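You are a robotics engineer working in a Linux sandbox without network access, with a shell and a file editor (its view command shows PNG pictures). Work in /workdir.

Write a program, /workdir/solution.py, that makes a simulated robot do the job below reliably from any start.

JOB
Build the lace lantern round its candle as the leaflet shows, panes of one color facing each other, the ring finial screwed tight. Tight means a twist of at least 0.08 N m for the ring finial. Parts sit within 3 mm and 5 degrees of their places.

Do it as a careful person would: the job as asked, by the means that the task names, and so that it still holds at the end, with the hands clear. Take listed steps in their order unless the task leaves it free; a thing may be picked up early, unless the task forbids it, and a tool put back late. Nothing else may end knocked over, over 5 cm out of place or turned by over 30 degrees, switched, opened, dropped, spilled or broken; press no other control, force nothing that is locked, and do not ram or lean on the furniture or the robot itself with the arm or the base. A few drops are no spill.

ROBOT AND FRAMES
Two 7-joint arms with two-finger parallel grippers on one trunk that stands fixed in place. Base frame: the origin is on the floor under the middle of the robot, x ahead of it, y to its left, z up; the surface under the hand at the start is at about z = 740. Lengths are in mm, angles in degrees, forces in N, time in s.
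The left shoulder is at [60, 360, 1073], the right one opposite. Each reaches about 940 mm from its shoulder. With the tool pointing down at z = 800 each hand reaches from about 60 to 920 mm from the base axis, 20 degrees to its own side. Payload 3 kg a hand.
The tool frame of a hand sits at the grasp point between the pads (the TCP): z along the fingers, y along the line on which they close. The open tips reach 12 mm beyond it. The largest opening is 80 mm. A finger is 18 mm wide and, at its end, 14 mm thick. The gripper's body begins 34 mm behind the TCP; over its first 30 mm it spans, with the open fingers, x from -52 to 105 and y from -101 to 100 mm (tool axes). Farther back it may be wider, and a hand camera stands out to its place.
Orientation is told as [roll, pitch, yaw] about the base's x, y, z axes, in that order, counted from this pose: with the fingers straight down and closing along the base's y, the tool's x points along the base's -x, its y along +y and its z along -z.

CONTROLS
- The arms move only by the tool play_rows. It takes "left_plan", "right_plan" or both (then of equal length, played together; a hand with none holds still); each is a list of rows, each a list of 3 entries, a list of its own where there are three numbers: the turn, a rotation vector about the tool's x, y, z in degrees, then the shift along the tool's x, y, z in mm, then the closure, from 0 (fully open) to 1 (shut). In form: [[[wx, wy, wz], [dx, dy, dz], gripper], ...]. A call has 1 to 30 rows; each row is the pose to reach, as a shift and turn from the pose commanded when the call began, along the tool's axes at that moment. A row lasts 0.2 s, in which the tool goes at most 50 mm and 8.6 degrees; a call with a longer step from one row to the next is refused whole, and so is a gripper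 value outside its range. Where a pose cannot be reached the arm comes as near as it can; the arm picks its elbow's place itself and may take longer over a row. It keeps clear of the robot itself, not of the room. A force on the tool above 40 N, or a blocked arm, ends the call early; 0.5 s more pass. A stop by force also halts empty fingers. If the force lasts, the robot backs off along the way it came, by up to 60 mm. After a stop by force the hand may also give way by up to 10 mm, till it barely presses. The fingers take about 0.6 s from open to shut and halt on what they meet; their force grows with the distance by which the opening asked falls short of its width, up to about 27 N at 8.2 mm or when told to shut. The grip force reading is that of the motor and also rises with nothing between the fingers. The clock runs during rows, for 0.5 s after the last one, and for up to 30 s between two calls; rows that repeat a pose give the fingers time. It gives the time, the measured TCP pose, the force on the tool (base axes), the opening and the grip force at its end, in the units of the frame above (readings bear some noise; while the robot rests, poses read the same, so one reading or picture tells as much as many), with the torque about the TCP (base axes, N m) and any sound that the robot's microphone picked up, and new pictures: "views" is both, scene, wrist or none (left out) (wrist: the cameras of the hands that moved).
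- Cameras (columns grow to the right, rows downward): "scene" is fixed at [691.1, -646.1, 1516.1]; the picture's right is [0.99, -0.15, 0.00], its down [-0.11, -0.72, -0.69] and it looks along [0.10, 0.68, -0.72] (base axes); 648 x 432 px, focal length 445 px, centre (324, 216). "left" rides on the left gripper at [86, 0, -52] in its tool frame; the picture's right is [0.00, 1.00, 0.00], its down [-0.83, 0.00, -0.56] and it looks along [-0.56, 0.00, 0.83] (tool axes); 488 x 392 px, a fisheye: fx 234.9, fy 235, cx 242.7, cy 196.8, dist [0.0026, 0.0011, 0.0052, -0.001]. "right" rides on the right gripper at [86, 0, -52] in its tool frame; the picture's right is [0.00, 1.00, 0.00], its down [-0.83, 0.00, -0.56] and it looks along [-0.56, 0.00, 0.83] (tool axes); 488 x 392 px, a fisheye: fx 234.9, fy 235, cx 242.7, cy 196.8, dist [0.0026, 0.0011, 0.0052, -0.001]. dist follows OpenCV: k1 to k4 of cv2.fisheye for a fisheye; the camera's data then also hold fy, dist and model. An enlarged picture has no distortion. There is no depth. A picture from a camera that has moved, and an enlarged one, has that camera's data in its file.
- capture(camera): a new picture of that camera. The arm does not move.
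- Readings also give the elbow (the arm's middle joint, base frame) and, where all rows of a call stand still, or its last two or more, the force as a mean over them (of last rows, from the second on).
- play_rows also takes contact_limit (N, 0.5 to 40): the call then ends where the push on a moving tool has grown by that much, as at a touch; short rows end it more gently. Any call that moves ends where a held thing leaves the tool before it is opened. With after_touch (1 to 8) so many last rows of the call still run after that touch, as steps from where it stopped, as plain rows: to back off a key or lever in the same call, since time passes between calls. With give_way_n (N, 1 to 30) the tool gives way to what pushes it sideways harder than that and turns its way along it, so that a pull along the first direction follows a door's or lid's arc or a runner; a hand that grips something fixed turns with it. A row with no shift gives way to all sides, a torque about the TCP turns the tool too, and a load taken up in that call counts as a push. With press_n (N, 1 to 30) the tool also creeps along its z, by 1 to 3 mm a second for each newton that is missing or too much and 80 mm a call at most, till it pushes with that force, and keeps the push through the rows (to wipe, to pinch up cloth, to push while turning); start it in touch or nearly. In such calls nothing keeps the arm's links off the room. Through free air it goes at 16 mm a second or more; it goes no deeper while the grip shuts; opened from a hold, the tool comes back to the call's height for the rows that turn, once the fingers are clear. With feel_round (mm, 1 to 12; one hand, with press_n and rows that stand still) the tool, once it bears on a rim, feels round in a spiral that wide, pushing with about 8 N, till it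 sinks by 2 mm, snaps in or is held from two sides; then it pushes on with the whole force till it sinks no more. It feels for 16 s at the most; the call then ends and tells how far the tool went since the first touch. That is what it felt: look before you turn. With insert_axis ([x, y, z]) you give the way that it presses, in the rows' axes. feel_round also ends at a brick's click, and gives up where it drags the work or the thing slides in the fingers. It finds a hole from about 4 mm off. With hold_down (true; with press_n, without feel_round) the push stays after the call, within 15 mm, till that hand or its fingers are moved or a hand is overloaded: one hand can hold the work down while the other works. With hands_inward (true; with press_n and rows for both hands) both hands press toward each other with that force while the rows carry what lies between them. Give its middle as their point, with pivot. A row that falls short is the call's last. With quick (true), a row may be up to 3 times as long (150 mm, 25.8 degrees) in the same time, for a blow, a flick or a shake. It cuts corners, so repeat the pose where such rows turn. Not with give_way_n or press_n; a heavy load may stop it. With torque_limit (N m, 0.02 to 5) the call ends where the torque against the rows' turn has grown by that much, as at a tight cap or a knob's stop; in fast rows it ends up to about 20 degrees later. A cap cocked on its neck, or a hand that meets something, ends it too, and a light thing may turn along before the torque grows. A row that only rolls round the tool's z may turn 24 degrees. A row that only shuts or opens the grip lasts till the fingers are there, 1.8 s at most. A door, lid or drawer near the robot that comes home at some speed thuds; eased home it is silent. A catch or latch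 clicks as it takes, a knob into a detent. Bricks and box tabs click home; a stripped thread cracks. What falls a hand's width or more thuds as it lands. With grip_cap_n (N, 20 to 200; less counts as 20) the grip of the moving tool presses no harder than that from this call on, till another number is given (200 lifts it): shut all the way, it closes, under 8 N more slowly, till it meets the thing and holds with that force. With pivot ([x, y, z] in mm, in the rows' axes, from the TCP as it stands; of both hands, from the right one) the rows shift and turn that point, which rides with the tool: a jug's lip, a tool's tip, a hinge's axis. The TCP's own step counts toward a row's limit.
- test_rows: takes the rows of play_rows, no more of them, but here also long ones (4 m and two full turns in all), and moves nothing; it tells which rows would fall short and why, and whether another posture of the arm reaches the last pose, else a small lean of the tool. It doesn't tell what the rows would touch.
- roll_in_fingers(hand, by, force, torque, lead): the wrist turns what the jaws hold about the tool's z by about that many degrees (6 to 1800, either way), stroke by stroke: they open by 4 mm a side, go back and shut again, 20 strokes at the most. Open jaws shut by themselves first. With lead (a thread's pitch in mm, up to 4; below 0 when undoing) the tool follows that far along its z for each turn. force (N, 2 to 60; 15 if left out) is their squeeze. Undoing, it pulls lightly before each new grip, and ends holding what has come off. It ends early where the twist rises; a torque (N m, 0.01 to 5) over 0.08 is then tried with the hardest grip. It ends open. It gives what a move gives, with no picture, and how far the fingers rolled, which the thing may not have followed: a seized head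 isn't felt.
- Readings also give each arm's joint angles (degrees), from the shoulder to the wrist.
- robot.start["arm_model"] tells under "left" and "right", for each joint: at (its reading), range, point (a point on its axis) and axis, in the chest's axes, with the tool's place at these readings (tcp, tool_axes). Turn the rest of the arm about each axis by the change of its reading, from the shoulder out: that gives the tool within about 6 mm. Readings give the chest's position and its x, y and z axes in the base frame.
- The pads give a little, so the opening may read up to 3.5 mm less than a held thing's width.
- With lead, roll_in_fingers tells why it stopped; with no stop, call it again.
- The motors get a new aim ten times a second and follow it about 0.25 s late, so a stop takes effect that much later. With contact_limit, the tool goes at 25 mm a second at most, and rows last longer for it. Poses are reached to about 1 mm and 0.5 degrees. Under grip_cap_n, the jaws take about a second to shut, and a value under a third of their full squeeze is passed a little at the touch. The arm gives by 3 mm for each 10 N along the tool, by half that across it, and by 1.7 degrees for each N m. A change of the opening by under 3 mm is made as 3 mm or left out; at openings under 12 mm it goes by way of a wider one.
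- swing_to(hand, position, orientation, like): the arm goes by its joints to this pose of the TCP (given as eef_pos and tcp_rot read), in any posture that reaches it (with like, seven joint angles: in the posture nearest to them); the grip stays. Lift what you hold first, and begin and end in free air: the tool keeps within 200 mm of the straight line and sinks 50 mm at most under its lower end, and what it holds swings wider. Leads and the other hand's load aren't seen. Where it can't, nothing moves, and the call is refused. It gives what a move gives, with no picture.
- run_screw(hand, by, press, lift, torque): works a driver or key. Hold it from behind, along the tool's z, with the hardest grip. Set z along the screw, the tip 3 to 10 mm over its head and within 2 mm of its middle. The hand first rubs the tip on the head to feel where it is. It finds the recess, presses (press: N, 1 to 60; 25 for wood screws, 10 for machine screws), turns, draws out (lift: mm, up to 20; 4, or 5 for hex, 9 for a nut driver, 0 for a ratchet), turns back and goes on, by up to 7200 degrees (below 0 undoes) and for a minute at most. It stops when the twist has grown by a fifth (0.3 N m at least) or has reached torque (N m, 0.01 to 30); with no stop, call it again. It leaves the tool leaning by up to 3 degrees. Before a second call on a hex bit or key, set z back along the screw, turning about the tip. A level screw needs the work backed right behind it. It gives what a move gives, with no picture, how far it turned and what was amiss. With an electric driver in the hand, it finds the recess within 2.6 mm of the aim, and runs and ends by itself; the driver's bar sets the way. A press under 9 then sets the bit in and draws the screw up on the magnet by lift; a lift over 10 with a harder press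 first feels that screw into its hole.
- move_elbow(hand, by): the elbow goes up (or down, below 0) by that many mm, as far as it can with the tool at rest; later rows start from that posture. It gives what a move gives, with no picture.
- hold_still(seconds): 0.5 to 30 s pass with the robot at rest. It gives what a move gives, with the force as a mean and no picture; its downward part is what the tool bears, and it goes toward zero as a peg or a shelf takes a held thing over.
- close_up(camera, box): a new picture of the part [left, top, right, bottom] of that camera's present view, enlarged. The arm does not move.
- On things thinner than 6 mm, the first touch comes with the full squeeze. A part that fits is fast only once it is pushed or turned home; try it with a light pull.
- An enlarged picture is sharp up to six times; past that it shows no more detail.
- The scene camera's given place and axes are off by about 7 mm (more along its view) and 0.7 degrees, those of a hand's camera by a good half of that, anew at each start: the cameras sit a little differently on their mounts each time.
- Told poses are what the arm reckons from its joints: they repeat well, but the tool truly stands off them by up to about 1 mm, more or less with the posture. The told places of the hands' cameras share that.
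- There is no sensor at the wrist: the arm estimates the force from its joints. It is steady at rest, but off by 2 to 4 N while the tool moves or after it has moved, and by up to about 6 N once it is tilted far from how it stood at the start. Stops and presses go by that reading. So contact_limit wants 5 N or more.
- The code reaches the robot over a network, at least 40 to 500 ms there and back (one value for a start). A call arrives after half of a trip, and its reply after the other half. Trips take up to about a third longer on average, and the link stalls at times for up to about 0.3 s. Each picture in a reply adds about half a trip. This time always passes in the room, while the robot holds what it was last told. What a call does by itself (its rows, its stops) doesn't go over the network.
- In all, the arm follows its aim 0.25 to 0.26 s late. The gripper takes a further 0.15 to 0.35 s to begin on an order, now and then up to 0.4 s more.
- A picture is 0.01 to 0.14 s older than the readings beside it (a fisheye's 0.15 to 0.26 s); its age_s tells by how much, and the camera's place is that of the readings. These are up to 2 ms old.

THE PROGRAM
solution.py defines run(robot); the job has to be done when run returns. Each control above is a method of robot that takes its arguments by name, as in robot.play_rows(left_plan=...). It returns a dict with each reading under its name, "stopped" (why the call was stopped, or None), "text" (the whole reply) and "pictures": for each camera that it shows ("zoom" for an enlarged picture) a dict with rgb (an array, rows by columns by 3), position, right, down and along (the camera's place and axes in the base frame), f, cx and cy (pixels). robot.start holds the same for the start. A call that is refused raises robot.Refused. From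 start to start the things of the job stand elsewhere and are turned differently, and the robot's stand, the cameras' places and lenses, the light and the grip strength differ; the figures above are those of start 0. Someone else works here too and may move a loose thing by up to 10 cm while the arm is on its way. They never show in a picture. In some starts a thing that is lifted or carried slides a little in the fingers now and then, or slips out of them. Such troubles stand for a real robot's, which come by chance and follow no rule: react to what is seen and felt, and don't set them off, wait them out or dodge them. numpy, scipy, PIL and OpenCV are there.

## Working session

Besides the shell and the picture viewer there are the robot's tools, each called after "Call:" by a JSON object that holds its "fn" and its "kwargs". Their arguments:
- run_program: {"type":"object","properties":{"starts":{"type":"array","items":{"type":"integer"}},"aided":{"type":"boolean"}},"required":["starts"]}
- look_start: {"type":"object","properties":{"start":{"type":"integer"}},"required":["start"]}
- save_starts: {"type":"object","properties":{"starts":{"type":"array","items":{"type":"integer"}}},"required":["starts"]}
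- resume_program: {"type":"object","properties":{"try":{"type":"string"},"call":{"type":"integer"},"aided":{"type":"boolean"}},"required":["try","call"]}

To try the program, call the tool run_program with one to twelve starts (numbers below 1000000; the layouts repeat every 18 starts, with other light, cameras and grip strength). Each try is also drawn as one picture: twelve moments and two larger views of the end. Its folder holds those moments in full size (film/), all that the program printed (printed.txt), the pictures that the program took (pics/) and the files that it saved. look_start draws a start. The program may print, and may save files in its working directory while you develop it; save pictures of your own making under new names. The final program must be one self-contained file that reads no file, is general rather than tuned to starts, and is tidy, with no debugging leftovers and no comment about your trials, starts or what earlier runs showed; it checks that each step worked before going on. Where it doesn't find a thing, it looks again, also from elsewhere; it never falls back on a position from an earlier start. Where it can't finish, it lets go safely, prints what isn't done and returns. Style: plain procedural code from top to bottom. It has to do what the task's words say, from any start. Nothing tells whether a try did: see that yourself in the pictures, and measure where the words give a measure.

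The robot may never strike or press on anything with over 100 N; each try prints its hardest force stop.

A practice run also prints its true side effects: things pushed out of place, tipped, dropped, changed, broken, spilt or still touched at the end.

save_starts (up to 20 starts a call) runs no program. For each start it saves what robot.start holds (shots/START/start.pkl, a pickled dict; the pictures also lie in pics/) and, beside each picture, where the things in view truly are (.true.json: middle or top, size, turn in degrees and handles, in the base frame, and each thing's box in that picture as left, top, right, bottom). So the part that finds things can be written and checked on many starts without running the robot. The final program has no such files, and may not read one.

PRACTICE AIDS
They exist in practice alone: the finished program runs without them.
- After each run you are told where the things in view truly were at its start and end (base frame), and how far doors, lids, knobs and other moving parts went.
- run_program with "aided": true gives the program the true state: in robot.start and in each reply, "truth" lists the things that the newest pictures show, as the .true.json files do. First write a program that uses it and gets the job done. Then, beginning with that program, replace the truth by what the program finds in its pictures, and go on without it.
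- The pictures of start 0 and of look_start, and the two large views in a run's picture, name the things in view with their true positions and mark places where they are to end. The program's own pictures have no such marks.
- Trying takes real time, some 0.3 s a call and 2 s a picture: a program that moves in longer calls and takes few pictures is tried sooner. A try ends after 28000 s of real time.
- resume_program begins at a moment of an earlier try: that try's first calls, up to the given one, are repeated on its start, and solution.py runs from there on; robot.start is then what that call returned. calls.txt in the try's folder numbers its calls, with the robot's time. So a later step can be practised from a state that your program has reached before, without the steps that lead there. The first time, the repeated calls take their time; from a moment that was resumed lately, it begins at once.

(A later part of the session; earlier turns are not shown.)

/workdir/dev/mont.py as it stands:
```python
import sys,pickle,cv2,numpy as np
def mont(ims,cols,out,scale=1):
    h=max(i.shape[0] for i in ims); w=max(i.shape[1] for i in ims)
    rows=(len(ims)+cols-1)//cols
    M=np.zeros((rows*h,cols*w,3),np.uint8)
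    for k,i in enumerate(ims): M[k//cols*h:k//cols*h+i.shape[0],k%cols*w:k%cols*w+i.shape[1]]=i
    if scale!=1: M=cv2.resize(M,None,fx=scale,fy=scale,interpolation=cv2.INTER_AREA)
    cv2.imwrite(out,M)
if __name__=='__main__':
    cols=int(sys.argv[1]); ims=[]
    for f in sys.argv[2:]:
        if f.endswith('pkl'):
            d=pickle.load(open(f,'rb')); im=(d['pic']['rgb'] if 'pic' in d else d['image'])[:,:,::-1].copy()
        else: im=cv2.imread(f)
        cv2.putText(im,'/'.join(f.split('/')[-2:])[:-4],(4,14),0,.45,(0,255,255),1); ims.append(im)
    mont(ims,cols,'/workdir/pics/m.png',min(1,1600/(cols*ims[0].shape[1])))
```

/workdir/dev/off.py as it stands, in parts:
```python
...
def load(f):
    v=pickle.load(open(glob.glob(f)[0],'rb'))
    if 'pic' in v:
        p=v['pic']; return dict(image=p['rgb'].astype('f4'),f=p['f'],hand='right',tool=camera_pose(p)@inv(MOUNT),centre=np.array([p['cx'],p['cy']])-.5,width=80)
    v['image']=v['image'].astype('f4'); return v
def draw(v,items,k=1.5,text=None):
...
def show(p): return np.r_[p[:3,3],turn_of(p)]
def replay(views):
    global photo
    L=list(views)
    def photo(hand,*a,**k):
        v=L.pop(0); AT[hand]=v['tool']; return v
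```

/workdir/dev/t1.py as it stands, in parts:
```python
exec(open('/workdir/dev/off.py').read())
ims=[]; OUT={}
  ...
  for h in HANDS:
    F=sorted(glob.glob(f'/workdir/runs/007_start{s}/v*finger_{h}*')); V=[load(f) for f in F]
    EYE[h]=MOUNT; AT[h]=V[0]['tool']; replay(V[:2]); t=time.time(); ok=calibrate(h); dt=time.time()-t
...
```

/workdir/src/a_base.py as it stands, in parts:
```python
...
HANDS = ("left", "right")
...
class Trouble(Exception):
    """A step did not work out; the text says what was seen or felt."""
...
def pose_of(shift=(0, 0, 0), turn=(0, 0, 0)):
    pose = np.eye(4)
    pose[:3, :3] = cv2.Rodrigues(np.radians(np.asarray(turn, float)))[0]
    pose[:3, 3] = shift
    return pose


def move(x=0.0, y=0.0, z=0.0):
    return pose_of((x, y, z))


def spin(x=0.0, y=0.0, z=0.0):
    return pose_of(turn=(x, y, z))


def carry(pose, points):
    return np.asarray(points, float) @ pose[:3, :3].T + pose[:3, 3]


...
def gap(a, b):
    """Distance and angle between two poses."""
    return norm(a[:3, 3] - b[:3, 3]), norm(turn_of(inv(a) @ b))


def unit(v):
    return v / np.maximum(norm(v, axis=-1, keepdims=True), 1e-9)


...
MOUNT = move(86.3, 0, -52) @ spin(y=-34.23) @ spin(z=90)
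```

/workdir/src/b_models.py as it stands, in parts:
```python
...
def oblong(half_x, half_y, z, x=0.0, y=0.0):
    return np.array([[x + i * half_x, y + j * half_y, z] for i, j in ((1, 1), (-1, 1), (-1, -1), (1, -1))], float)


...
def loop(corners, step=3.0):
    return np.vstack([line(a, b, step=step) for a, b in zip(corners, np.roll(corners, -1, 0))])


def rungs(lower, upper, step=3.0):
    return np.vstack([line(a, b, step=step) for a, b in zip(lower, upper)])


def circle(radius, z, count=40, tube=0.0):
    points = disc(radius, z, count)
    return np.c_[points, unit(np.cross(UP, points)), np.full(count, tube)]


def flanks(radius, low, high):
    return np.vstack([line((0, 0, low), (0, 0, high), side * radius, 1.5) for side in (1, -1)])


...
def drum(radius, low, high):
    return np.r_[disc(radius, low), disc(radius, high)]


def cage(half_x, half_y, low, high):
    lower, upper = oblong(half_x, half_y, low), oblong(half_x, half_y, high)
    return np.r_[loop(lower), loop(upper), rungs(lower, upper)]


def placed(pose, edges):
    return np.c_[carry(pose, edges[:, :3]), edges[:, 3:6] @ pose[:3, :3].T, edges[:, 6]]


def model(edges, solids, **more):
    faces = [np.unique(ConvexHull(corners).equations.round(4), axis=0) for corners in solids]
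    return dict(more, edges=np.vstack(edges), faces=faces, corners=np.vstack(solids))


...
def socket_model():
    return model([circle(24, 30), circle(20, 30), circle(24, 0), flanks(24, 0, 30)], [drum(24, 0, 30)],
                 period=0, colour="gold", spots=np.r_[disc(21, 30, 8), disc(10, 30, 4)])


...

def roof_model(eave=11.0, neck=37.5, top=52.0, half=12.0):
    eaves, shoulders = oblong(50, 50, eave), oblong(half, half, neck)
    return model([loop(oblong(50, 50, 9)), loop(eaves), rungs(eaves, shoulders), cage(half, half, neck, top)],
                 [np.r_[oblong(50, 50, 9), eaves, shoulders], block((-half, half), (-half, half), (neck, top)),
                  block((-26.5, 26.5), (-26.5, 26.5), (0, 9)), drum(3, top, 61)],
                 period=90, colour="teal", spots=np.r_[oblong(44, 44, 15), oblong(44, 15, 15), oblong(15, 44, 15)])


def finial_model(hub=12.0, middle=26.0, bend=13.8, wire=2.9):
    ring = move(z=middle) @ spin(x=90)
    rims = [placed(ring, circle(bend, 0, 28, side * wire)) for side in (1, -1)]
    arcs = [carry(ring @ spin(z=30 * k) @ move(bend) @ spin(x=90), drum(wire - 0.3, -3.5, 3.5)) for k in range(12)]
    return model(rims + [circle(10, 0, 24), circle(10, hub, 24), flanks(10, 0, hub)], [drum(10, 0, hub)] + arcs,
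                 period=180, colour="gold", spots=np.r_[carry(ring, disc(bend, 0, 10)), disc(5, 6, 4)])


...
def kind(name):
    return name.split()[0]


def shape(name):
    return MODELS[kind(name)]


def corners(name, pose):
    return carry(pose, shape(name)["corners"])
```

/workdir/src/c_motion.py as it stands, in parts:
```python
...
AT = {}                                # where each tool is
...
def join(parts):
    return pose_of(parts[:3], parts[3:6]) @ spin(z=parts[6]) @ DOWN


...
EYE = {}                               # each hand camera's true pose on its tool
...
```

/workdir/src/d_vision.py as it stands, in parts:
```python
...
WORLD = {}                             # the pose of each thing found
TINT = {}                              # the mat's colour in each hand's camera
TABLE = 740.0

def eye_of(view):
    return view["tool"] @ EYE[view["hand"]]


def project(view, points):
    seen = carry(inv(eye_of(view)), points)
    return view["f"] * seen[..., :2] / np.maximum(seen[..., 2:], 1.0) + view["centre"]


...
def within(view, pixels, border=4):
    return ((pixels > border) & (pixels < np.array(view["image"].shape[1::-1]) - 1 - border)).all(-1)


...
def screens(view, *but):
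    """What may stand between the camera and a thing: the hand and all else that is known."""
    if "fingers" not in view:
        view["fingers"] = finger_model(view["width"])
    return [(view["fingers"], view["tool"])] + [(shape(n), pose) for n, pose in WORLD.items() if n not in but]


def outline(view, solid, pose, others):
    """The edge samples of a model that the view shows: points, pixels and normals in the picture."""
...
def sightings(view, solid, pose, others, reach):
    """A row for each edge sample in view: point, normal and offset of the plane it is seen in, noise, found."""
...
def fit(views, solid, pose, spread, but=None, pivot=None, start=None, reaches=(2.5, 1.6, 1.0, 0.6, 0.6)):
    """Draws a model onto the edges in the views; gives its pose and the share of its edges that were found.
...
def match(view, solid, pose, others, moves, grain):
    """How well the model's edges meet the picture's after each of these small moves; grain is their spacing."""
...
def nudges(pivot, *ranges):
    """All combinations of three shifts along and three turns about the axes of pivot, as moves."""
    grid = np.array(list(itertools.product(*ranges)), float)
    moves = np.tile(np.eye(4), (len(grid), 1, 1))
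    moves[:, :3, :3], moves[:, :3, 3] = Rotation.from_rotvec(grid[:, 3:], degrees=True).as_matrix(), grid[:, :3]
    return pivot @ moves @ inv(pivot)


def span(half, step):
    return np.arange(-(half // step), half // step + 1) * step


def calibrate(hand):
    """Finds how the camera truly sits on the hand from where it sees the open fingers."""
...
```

View /workdir/pics/m.png

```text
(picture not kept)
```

```bash
cd /workdir; cat >> src/d_vision.py <<'EOF'


# ---------------------------------------------------------------- finding things

def chroma(view):
    logs = np.log(cv2.GaussianBlur(view["image"], (0, 0), 0.8) + 3)
    return np.dstack([logs[..., 0] - logs[..., 1], logs[..., 2] - logs[..., 1]])


def learn_tint(view):
    values = chroma(view).reshape(-1, 2)
    bluish = (values[:, 1] - values[:, 0] > 0.12) & (values[:, 0] > -0.4)
    TINT[view["hand"]] = np.median(values[bluish if bluish.any() else ~bluish], axis=0)


def colours(view):
    """A mask for each colour, judged against that of the mat."""
    if "colours" not in view:
        red, blue = np.moveaxis(chroma(view) - TINT[view["hand"]], 2, 0)
        view["colours"] = {"mat": (abs(red) < 0.15) & (blue - red > -0.14) & (blue < 0.2),
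                           "white": (abs(red - 0.08) < 0.16) & (abs(blue + 0.22) < 0.15),
                           "brown": (red > 0.3) & (red < 0.7) & (blue < -0.35) & (blue > -0.95),
                           "tan": (red > 0.1) & (red < 0.42) & (blue < -0.3) & (blue > -0.75),
                           "yellow": (red > 0.02) & (red < 0.38) & (blue < -0.55) & (blue > -1.3),
                           "gold": (red > 0.0) & (blue < -0.6),
                           "teal": (red < -0.25) & (blue > -0.4), "pink": (red > 0.4) & (blue > -0.22)}
    return view["colours"]


def shows(view, colour, points):
    pixels = project(view, points)
    mask, inside = colours(view)[colour], within(view, pixels, 0)
    at = np.where(inside[..., None], pixels + 0.5, 0).astype(int)
    return mask[at[..., 1], at[..., 0]] & inside


def lying(name, tilt, roll=0.0, height=0.0):
    """A thing's pose when it rests tilted so, with its middle over the origin."""
    pose = spin(y=tilt) @ spin(z=roll)
    points = corners(name, pose)
    return move(*-(points.min(0) + points.max(0))[:2] / 2, height - points[:, 2].min()) @ pose


def search(view, name, rest, cells, period, count):
    """The likeliest poses of a thing that rests so on one of these cells of the table."""
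    solid, found = shape(name), []
    breadth = np.ptp(corners(name, rest)[:, :2], axis=0).max()
    height = corners(name, rest)[:, 2].max()
    if height > 100:
        solid = dict(solid, edges=solid["edges"][placed(rest, solid["edges"])[:, 2] > height - 45])
    spots = carry(rest, solid["spots"])
    cells = cells[shows(view, solid["colour"], cells[:, None] + carry(rest, solid["spots"][::2])).any(1)]
    for yaw in np.arange(0, period or 1, np.clip(480 / breadth, 4, 10)):
        share = shows(view, solid["colour"], cells[:, None] + carry(spin(z=yaw), spots)).mean(1)
        likely, share = cells[share > 0.55], share[share > 0.55]
        tiles = (likely[:, 0] // 48) * 1000 + likely[:, 1] // 48
        for tile in np.unique(tiles):
            places = likely[tiles == tile]
            moves = np.tile(np.eye(4), (len(places), 1, 1))
            moves[:, :3, 3] = places - places.mean(0)
            pose = move(*places.mean(0)) @ spin(z=yaw) @ rest
            worth = match(view, solid, pose, screens(view, *WORLD), moves, 3.0) * (0.5 + share[tiles == tile])
            found.append((worth.max(), moves[worth.argmax()] @ pose))
    best = []
    for _, pose in sorted(found, key=lambda item: -item[0]):
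        if len(best) < count and all(gap(pose, other)[0] > 10 for other in best):
            best.append(pose)
    return best
EOF
cat > dev/shape.py <<'EOF'
exec(open('/workdir/dev/off.py').read())
from scipy.optimize import least_squares
def coarse(v,solid,P,r=8,zr=0,yaw=0):
    mv=nudges(move(*P[:3,3]),span(r,1),span(r,1),span(zr,1),[0],[0],span(yaw,2)); return mv[match(v,solid,P,[],mv,1.5).argmax()]@P
def shapefit(groups,make,p0,ps,spread,oth=lambda v:[]):
    """groups: list of (views,pose); free pose per group, shared params"""
    p=np.array(p0,float); G=[list(g) for g in groups]; pri=[g[1] for g in G]
    def res_planes(p,reach):
        out=[]
        solid=make(*p)
        for V,P in G:
            for v in V:
                # per-sample identity through own index
                E=solid['edges']; rows=[]
                pts,pix,nor=outline(v,solid,P,oth(v)); allp=allpts(v,solid,P)
                idx=np.array([np.argmin(norm(allp-q,axis=1)) for q in pts]); r=sightings(v,solid,P,oth(v),reach)
                ok=r[:,8]>0; out.append((v,idx[ok],r[ok]))
        return out
    def allpts(view,solid,pose):
        edges, eye = placed(pose, solid["edges"]), eye_of(view)[:3, 3]
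        points, tangents, radius = edges[:, :3], edges[:, 3:6], edges[:, 6:]
        toward = eye - points; across = toward - tangents * (toward * tangents).sum(1, keepdims=True)
        sine = np.clip(radius / norm(across, axis=1, keepdims=True), -0.9, 0.9)
        return points + radius * (sine * unit(across) + np.sqrt(1 - sine ** 2) * np.cross(tangents, unit(across)))
    for reach in (2.5,1.6,1,.6,.6):
        O=res_planes(p,reach); base=make(*p)['edges']; D=[]
        for i in range(len(p)):
            q=p.copy(); q[i]+=1e-3; e=make(*q)['edges']
            if e.shape!=base.shape: q[i]-=2e-3; e=2*base-make(*q)['edges']
            D.append((e-base)/1e-3)
        def f(x):
            s={'edges':base+sum(d*a for d,a in zip(D,x[:len(p)]))}; R=[(p+x[:len(p)]-p0)/ps*.3]; k=0
            for gi,(V,P) in enumerate(G):
                d=x[len(p)+6*gi:][:6]; Q=P@pose_of(d[:3],d[3:]); R.append(show(inv(pri[gi])@Q)/spread*.3)
                for v in V:
                    _,idx,r=O[k]; k+=1; R.append((allpts(v,s,Q)[idx]*r[:,3:6]).sum(1)-r[:,6])
            return np.concatenate(R)
        r=least_squares(f,np.zeros(len(p)+6*len(G)),loss='cauchy',f_scale=.1+reach/6); x=r.x
        for gi,g in enumerate(G): d=x[len(p)+6*gi:][:6]; g[1]=g[1]@pose_of(d[:3],d[3:])
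        p=p+x[:len(p)]
    print('params',p,'mad',np.median(abs(r.fun)).round(3))
    for g,q in zip(G,pri): print('  ',show(inv(q)@g[1]))
    return [draw(v,[(make(*p),P,oth(v))],1.1) for V,P in G for v in V]
EOF
cat > dev/t2.py <<'EOF'
exec(open('/workdir/dev/shape.py').read())
R='/workdir/runs/'
EYE['right']=MOUNT
V=[load(R+'006_start0/z00%d*'%k) for k in (7,8)]
# right-hand calibration at start 0
import itertools
fs=sorted(glob.glob(R+'006_start0/z*')); print([f[-20:] for f in fs])
for h,o in (('left',0),('right',6)):
    V=[dict(load(fs[o+k]),hand=h) for k in (0,1)]; AT[h]=V[0]['tool']; replay(V); print(calibrate(h),show(inv(MOUNT)@EYE[h]))
pickle.dump(dict(EYE),open('/workdir/dev/eye0.pkl','wb'))
V=[load(R+'003_start0/z005*'),load(R+'003_start0/z006*')]
P=coarse(V[0],MODELS['roof'],move(686,-206,740)@spin(z=8))
def mk(eave,neck,top,half,base,w):
    m=roof_model(eave,neck,top,half); eaves,sh=oblong(w,w,eave),oblong(half,half,neck)
    m['edges']=np.vstack([loop(oblong(w,w,base)),loop(eaves),rungs(eaves,sh),cage(half,half,neck,top),flanks(3,top,60),circle(2.0,61,12)]); return m
V2=[load(R+'014_start0/v006*')]; V3=[load(R+'013_start0/v003*')]
P2=coarse(V2[0],MODELS['roof'],move(686,-206,740)@spin(z=8),4)
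ims=shapefit([(V,P),(V2,P2)],mk,[11,37.5,52,12,9,50],[2,2,2,1,.5,.3],np.array([5,5,2,.5,.5,2]))
F=move(607,-38,747)@spin(z=-113)@spin(x=104)@move(z=-21.5)
G=[]
for f in ('003_start0/z007*','003_start0/z008*'):
    v=load(R+f); G.append(([v],coarse(v,MODELS['finial'],F)))
ims+=shapefit(G,finial_model,[12,26,13.8,2.9],[2,2,2,1],np.array([5,5,5,2,2,2]))
v=load(R+'003_start0/z009*')
def mk(a,b): return model([circle(a, 30), circle(b, 30), circle(24, 0), flanks(24, 0, 30)], [drum(23.8, 0, 30)])
ims+=shapefit([([v],coarse(v,MODELS['socket'],move(878,-217,740)))],mk,[24,20],[1,1],np.array([5,5,5,.5,.5,.1]))
mont(ims,3,'/workdir/pics/m.png')
EOF
python3 dev/t2.py
```

```text
['tart0/z001_f0_-1.pkl', 'start0/z002_f0_1.pkl', 'rt0/z003_f0.5_-1.pkl', 'art0/z004_f0.5_1.pkl', 'art0/z005_closed.pkl', 'rt0/z006_closedw.pkl', 'tart0/z007_f0_-1.pkl', 'start0/z008_f0_1.pkl', 'rt0/z009_f0.5_-1.pkl', 'art0/z010_f0.5_1.pkl', 'art0/z011_closed.pkl', 'rt0/z012_closedw.pkl']
True [-2.55  1.6  -3.78 -0.04  0.06  0.33]
True [ 1.66 -3.99 -0.81  0.02  0.13  0.21]
params [12.68 36.51 51.32 12.07  9.16 49.96] mad 0.071
   [-0.28 -0.26 -0.79  0.18  0.21  0.35]
   [ 0.89  1.36  1.58  0.22 -0.54 -0.01]
params [11.6  26.51 13.02  2.51] mad 0.09
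   [-1.64 -3.11 -0.94 -1.32 -0.32 -1.02]
   [-0.12 -2.27  0.56 -3.03  0.41  0.33]
params [24.07 20.48] mad 0.043
   [ 0.02  0.42 -0.05  0.2  -0.16  0.  ]
```

View /workdir/pics/m.png

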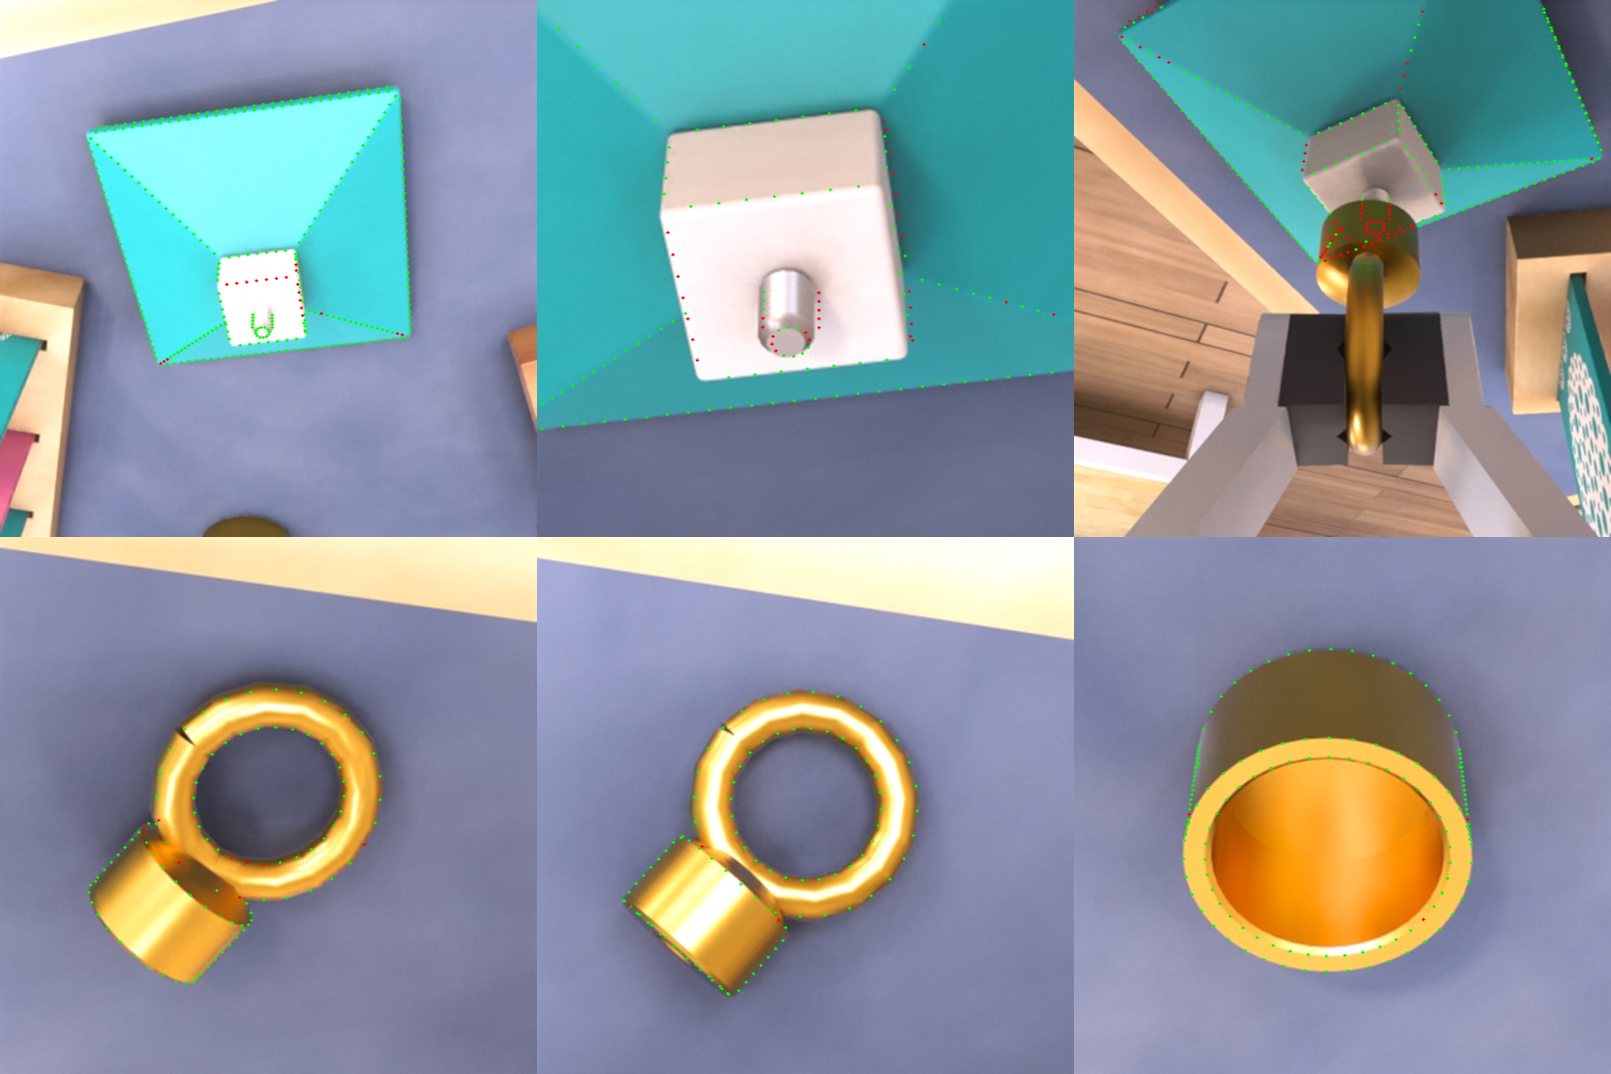

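```bash
cd /workdir; python3 - <<'EOF'
s=open('src/b_models.py').read()
s=s.replace("eave=11.0, neck=37.5, top=52.0","eave=12.5, neck=36.7, top=51.7").replace("hub=12.0, middle=26.0, bend=13.8, wire=2.9","hub=11.8, middle=26.7, bend=13.1, wire=2.7").replace("circle(20, 30)","circle(20.4, 30)")
open('src/b_models.py','w').write(s)
s=open('src/d_vision.py').read()
s=s[:s.index("def lying(")]
s+='''def resting(name, tilt=0.0, roll=0.0, height=0.0):
    """A thing's pose when it rests tilted so, with its middle over the origin."""
    pose = spin(y=tilt) @ spin(z=roll)
    points = corners(name, pose)
    return move(*-(points.min(0) + points.max(0))[:2] / 2, height - points[:, 2].min()) @ pose


def usual_rest(name):
    """How a thing is laid out, and after how many degrees that looks the same again."""
    if kind(name) == "finial":
        return resting(name, 103, 90), 360
    return resting(name, height={"post": 6, "teal": 5, "pink": 5}.get(kind(name), 0)), shape(name)["period"]


def head(name, pose):
    """Of a tall thing only the upper edges, since its neighbours hide the rest."""
    solid = shape(name)
    heights = placed(pose, solid["edges"])[:, 2]
    return dict(solid, edges=solid["edges"][heights > heights.max() - 45]) if np.ptp(heights) > 100 else solid


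def search(view, name, rest, period, cells, count):
    """The likeliest poses of a thing that rests so on one of these cells of the table."""
    solid, found = head(name, rest), []
    spots = carry(rest, solid["spots"])
    cells = cells[shows(view, solid["colour"], cells[:, None] + spots[::2]).any(1)]
    breadth = np.ptp(corners(name, rest)[:, :2], axis=0).max()
    for yaw in np.arange(0, period or 1, np.clip(480 / breadth, 4, 10)):
        share = shows(view, solid["colour"], cells[:, None] + carry(spin(z=yaw), spots)).mean(1)
        likely, share = cells[share > 0.55], share[share > 0.55]
        tiles = (likely[:, 0] // 60) * 1000 + likely[:, 1] // 60
        for tile in np.unique(tiles):
            places = likely[tiles == tile]
            moves = np.tile(np.eye(4), (len(places), 1, 1))
            moves[:, :3, 3] = places - places.mean(0)
            pose = move(*places.mean(0)) @ spin(z=yaw) @ rest
            worth = match(view, solid, pose, screens(view, *WORLD), moves, 3.0) * (0.5 + share[tiles == tile])
            found.append((worth.max(), moves[worth.argmax()] @ pose))
    best = []
    for _, pose in sorted(found, key=lambda item: -item[0]):
        if len(best) < count and all(gap(pose, other)[0] > 10 for other in best):
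            best.append(pose)
    return best


def grid(low, high, step):
    x, y = np.meshgrid(np.arange(low[0], high[0], step), np.arange(low[1], high[1], step), indexing="ij")
    return np.c_[x.ravel(), y.ravel(), np.full(x.size, TABLE)]


def find_mat(views):
    """Notes the outline of the mat that the work lies on."""
    cells = grid((400, -800), (1100, 800), 4)
    seen = np.any([shows(view, "mat", cells) for view in views], axis=0).reshape(175, -1).astype(np.uint8)
    count, labels = cv2.connectedComponents(cv2.morphologyEx(seen, cv2.MORPH_OPEN, np.ones((3, 3))))
    sizes = np.bincount(labels.ravel())[1:]
    if count < 2 or sizes.max() < 1000:
        raise Trouble("the mat is not in view")
    MAT["sides"] = ConvexHull(cells[labels.ravel() == sizes.argmax() + 1, :2]).equations


def on_mat(points):
    """How far inside the mat's outline the points lie."""
    return -(points[..., :2] @ MAT["sides"][:, :2].T + MAT["sides"][:, 2]).max(-1)
'''
s=s.replace('TABLE = 740.0','MAT = {}                               # the outline of the mat\nTABLE = 740.0')
open('src/d_vision.py','w').write(s)
EOF
cat > dev/t3.py <<'EOF'
exec(open('/workdir/dev/off.py').read())
E=pickle.load(open('/workdir/dev/eyes.pkl','rb')); ims=[]
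NM={'plinth':'plinth','frame':'crown','roof':'roof','post':'grooved','teal':'teal lace','pink':'pink lace','socket':'socket','candle':'votive','finial':'finial','poststand':'post stand','panestand':'pane stand'}
for s in map(int,sys.argv[1:]):
    V=[load(f'/workdir/runs/007_start{s}/v*survey_{h}*') for h in HANDS]; WORLD.clear()
    for v in V: EYE[v['hand']]=E[s,v['hand']]; learn_tint(v)
    TR=V[0]['truth']+V[1]['truth']
    find_mat(V); cells=grid((400,-800),(1100,800),3); cells=cells[on_mat(cells)>0]; print('start',s,len(cells))
    for k,n in NM.items():
        t=time.time(); rest,per=usual_rest(k); need={'post':4,'teal':2,'pink':2}.get(k,1); C=[]
        for v in V:
            for p in search(v,k,rest,per,cells,need+2):
                p,q=fit([v],head(k,p),p,(4,4,1,.3,.3,5),but=[]); c=shows(v,shape(k)['colour'],carry(p,shape(k)['spots'])).mean()
                e=min([norm(np.array(u['centre'][:2])-corners(k,p).mean(0)[:2]) for u in TR if n in u['name']]+[999])
                C.append((q*c,q,c,e,v['hand'][0],p))
        C.sort(key=lambda c:-c[0]); got=[]
        for c in C:
            if len(got)<need and all(gap(c[5],g)[0]>20 for g in got): got.append(c[5])
        for i,g in enumerate(got): WORLD[f'{k} {i}']=g
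        print(f'  {k:9s} {time.time()-t:.1f}s',' '.join(f"{c[4]}{c[1]:.2f}/{c[2]:.1f}:{c[3]:.0f}" for c in C[:2*need+2]))
    ims+=[draw(v,[(shape(n),p,screens(v,n)) for n,p in WORLD.items()],1.6) for v in V]
mont(ims[:4],2,'/workdir/pics/m.png')
EOF
python3 dev/t3.py 18 19 20
```

```text
start 18 48849
  plinth    1.8s l0.93/1.0:2 r0.88/1.0:1 l0.61/0.8:190 l0.54/0.8:14
  frame     1.4s l0.88/1.0:1 r0.71/1.0:188 l0.57/0.8:19 r0.37/0.9:192
  roof      0.5s r0.95/1.0:1 r0.37/0.7:28 r0.30/0.7:32
  post      1.9s l0.85/1.0:2 l0.80/1.0:15 l0.68/1.0:19 l0.67/1.0:12 l0.62/1.0:25 r0.62/1.0:545 r0.69/0.9:431 l0.35/0.9:26 r0.00/1.0:339 r0.00/1.0:554
  teal      0.5s r0.89/1.0:4 r0.72/1.0:5 r0.37/1.0:114 l0.47/0.6:249 l0.43/0.6:227 l0.22/0.6:247
  pink      0.2s r1.00/1.0:3 r0.63/0.9:5 r0.50/1.0:20 r0.44/0.6:41
  socket    0.2s l0.84/1.0:4 r0.79/1.0:1 r0.73/0.8:214 l0.50/0.8:359
  candle    0.1s l0.95/1.0:2 l0.60/1.0:9 r0.33/0.5:266 r0.26/0.6:365
  finial    1.8s r0.43/0.9:347 r0.55/0.7:3 r0.50/0.8:3 l0.00/1.0:359
  poststand 2.2s r0.77/0.6:581 l0.59/0.7:236 l0.58/0.6:2 l0.57/0.5:71
  panestand 2.1s r0.44/0.6:122 l0.33/0.6:485 l0.30/0.6:442 r0.29/0.6:3
start 19 49376
  plinth    1.8s l0.98/1.0:2 r0.88/1.0:3 l0.42/1.0:184 l0.41/0.8:18
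  frame     1.5s r0.96/1.0:178 l0.80/1.0:2 r0.82/0.8:3 r0.38/0.8:87
  roof      0.3s r0.91/1.0:3 r0.39/0.7:25 r0.31/0.6:35
  post      2.0s l0.94/1.0:1 l0.77/1.0:2 r0.50/1.0:368 r0.48/1.0:365 r0.47/1.0:347 l0.53/0.9:364 r0.44/0.9:374 l0.38/1.0:316 r0.30/1.0:360 l0.29/1.0:388
  teal      0.6s r0.72/1.0:7 r0.78/0.9:7 r0.54/1.0:163 r0.51/1.0:198 l0.00/0.6:294 l0.00/0.6:296
  pink      0.2s r0.79/0.7:5 r0.67/0.6:16 r0.54/0.6:43 l0.52/0.5:472 r0.43/0.6:25
  socket    0.2s l0.86/0.8:2 r0.65/1.0:3 l0.74/0.8:162 r0.57/0.9:154
  candle    0.1s l0.89/1.0:4 l0.45/0.6:317 r0.46/0.5:428 l0.42/0.5:135
  finial    2.9s r0.68/1.0:7 r0.73/0.9:7 l0.59/1.0:6 l0.58/1.0:6
  poststand 3.2s l1.00/0.8:2 l0.85/0.8:34 l0.78/0.8:35 r0.46/0.7:567
  panestand 3.0s l0.66/0.7:655 l0.56/0.6:507 r0.67/0.5:5 l0.42/0.6:476
start 20 49490
  plinth    2.0s r0.97/1.0:1 l0.92/1.0:1 l0.56/0.9:12 r0.53/0.8:12
  frame     1.4s l0.81/1.0:1 l0.75/1.0:212 r0.98/0.8:1 l0.47/1.0:204
  roof      0.5s r0.97/1.0:1 r0.39/0.6:29 r0.33/0.7:27
  post      2.5s l0.96/1.0:1 l0.90/1.0:1 l0.72/1.0:9 l0.61/1.0:4 l0.53/1.0:18 l0.53/1.0:18 r0.46/1.0:383 r0.53/0.8:481 r0.40/0.9:369 r0.34/1.0:351
  teal      0.5s r0.96/1.0:3 r0.87/1.0:3 r0.52/0.9:156 r0.55/0.8:195 l0.31/0.7:301 l0.27/0.6:305
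  pink      0.2s r0.96/0.9:4 r0.53/0.8:16 r0.74/0.5:4 r0.61/0.5:23 l0.42/0.5:481
  socket    0.2s r0.71/1.0:161 r0.70/1.0:2 l0.73/0.8:171 l0.41/0.7:397
  candle    0.1s l0.95/1.0:2 r0.44/0.6:23 l0.40/0.6:343 l0.35/0.6:14
  finial    2.4s r0.47/1.0:328 r0.44/1.0:326 l0.45/0.6:323 l0.53/0.5:4
  poststand 2.5s l0.69/0.8:1 r0.66/0.7:617 r0.68/0.6:296 r0.63/0.6:322
  panestand 2.8s r0.97/0.7:1 r0.63/0.7:124 r0.63/0.6:162 l0.36/1.0:487
```

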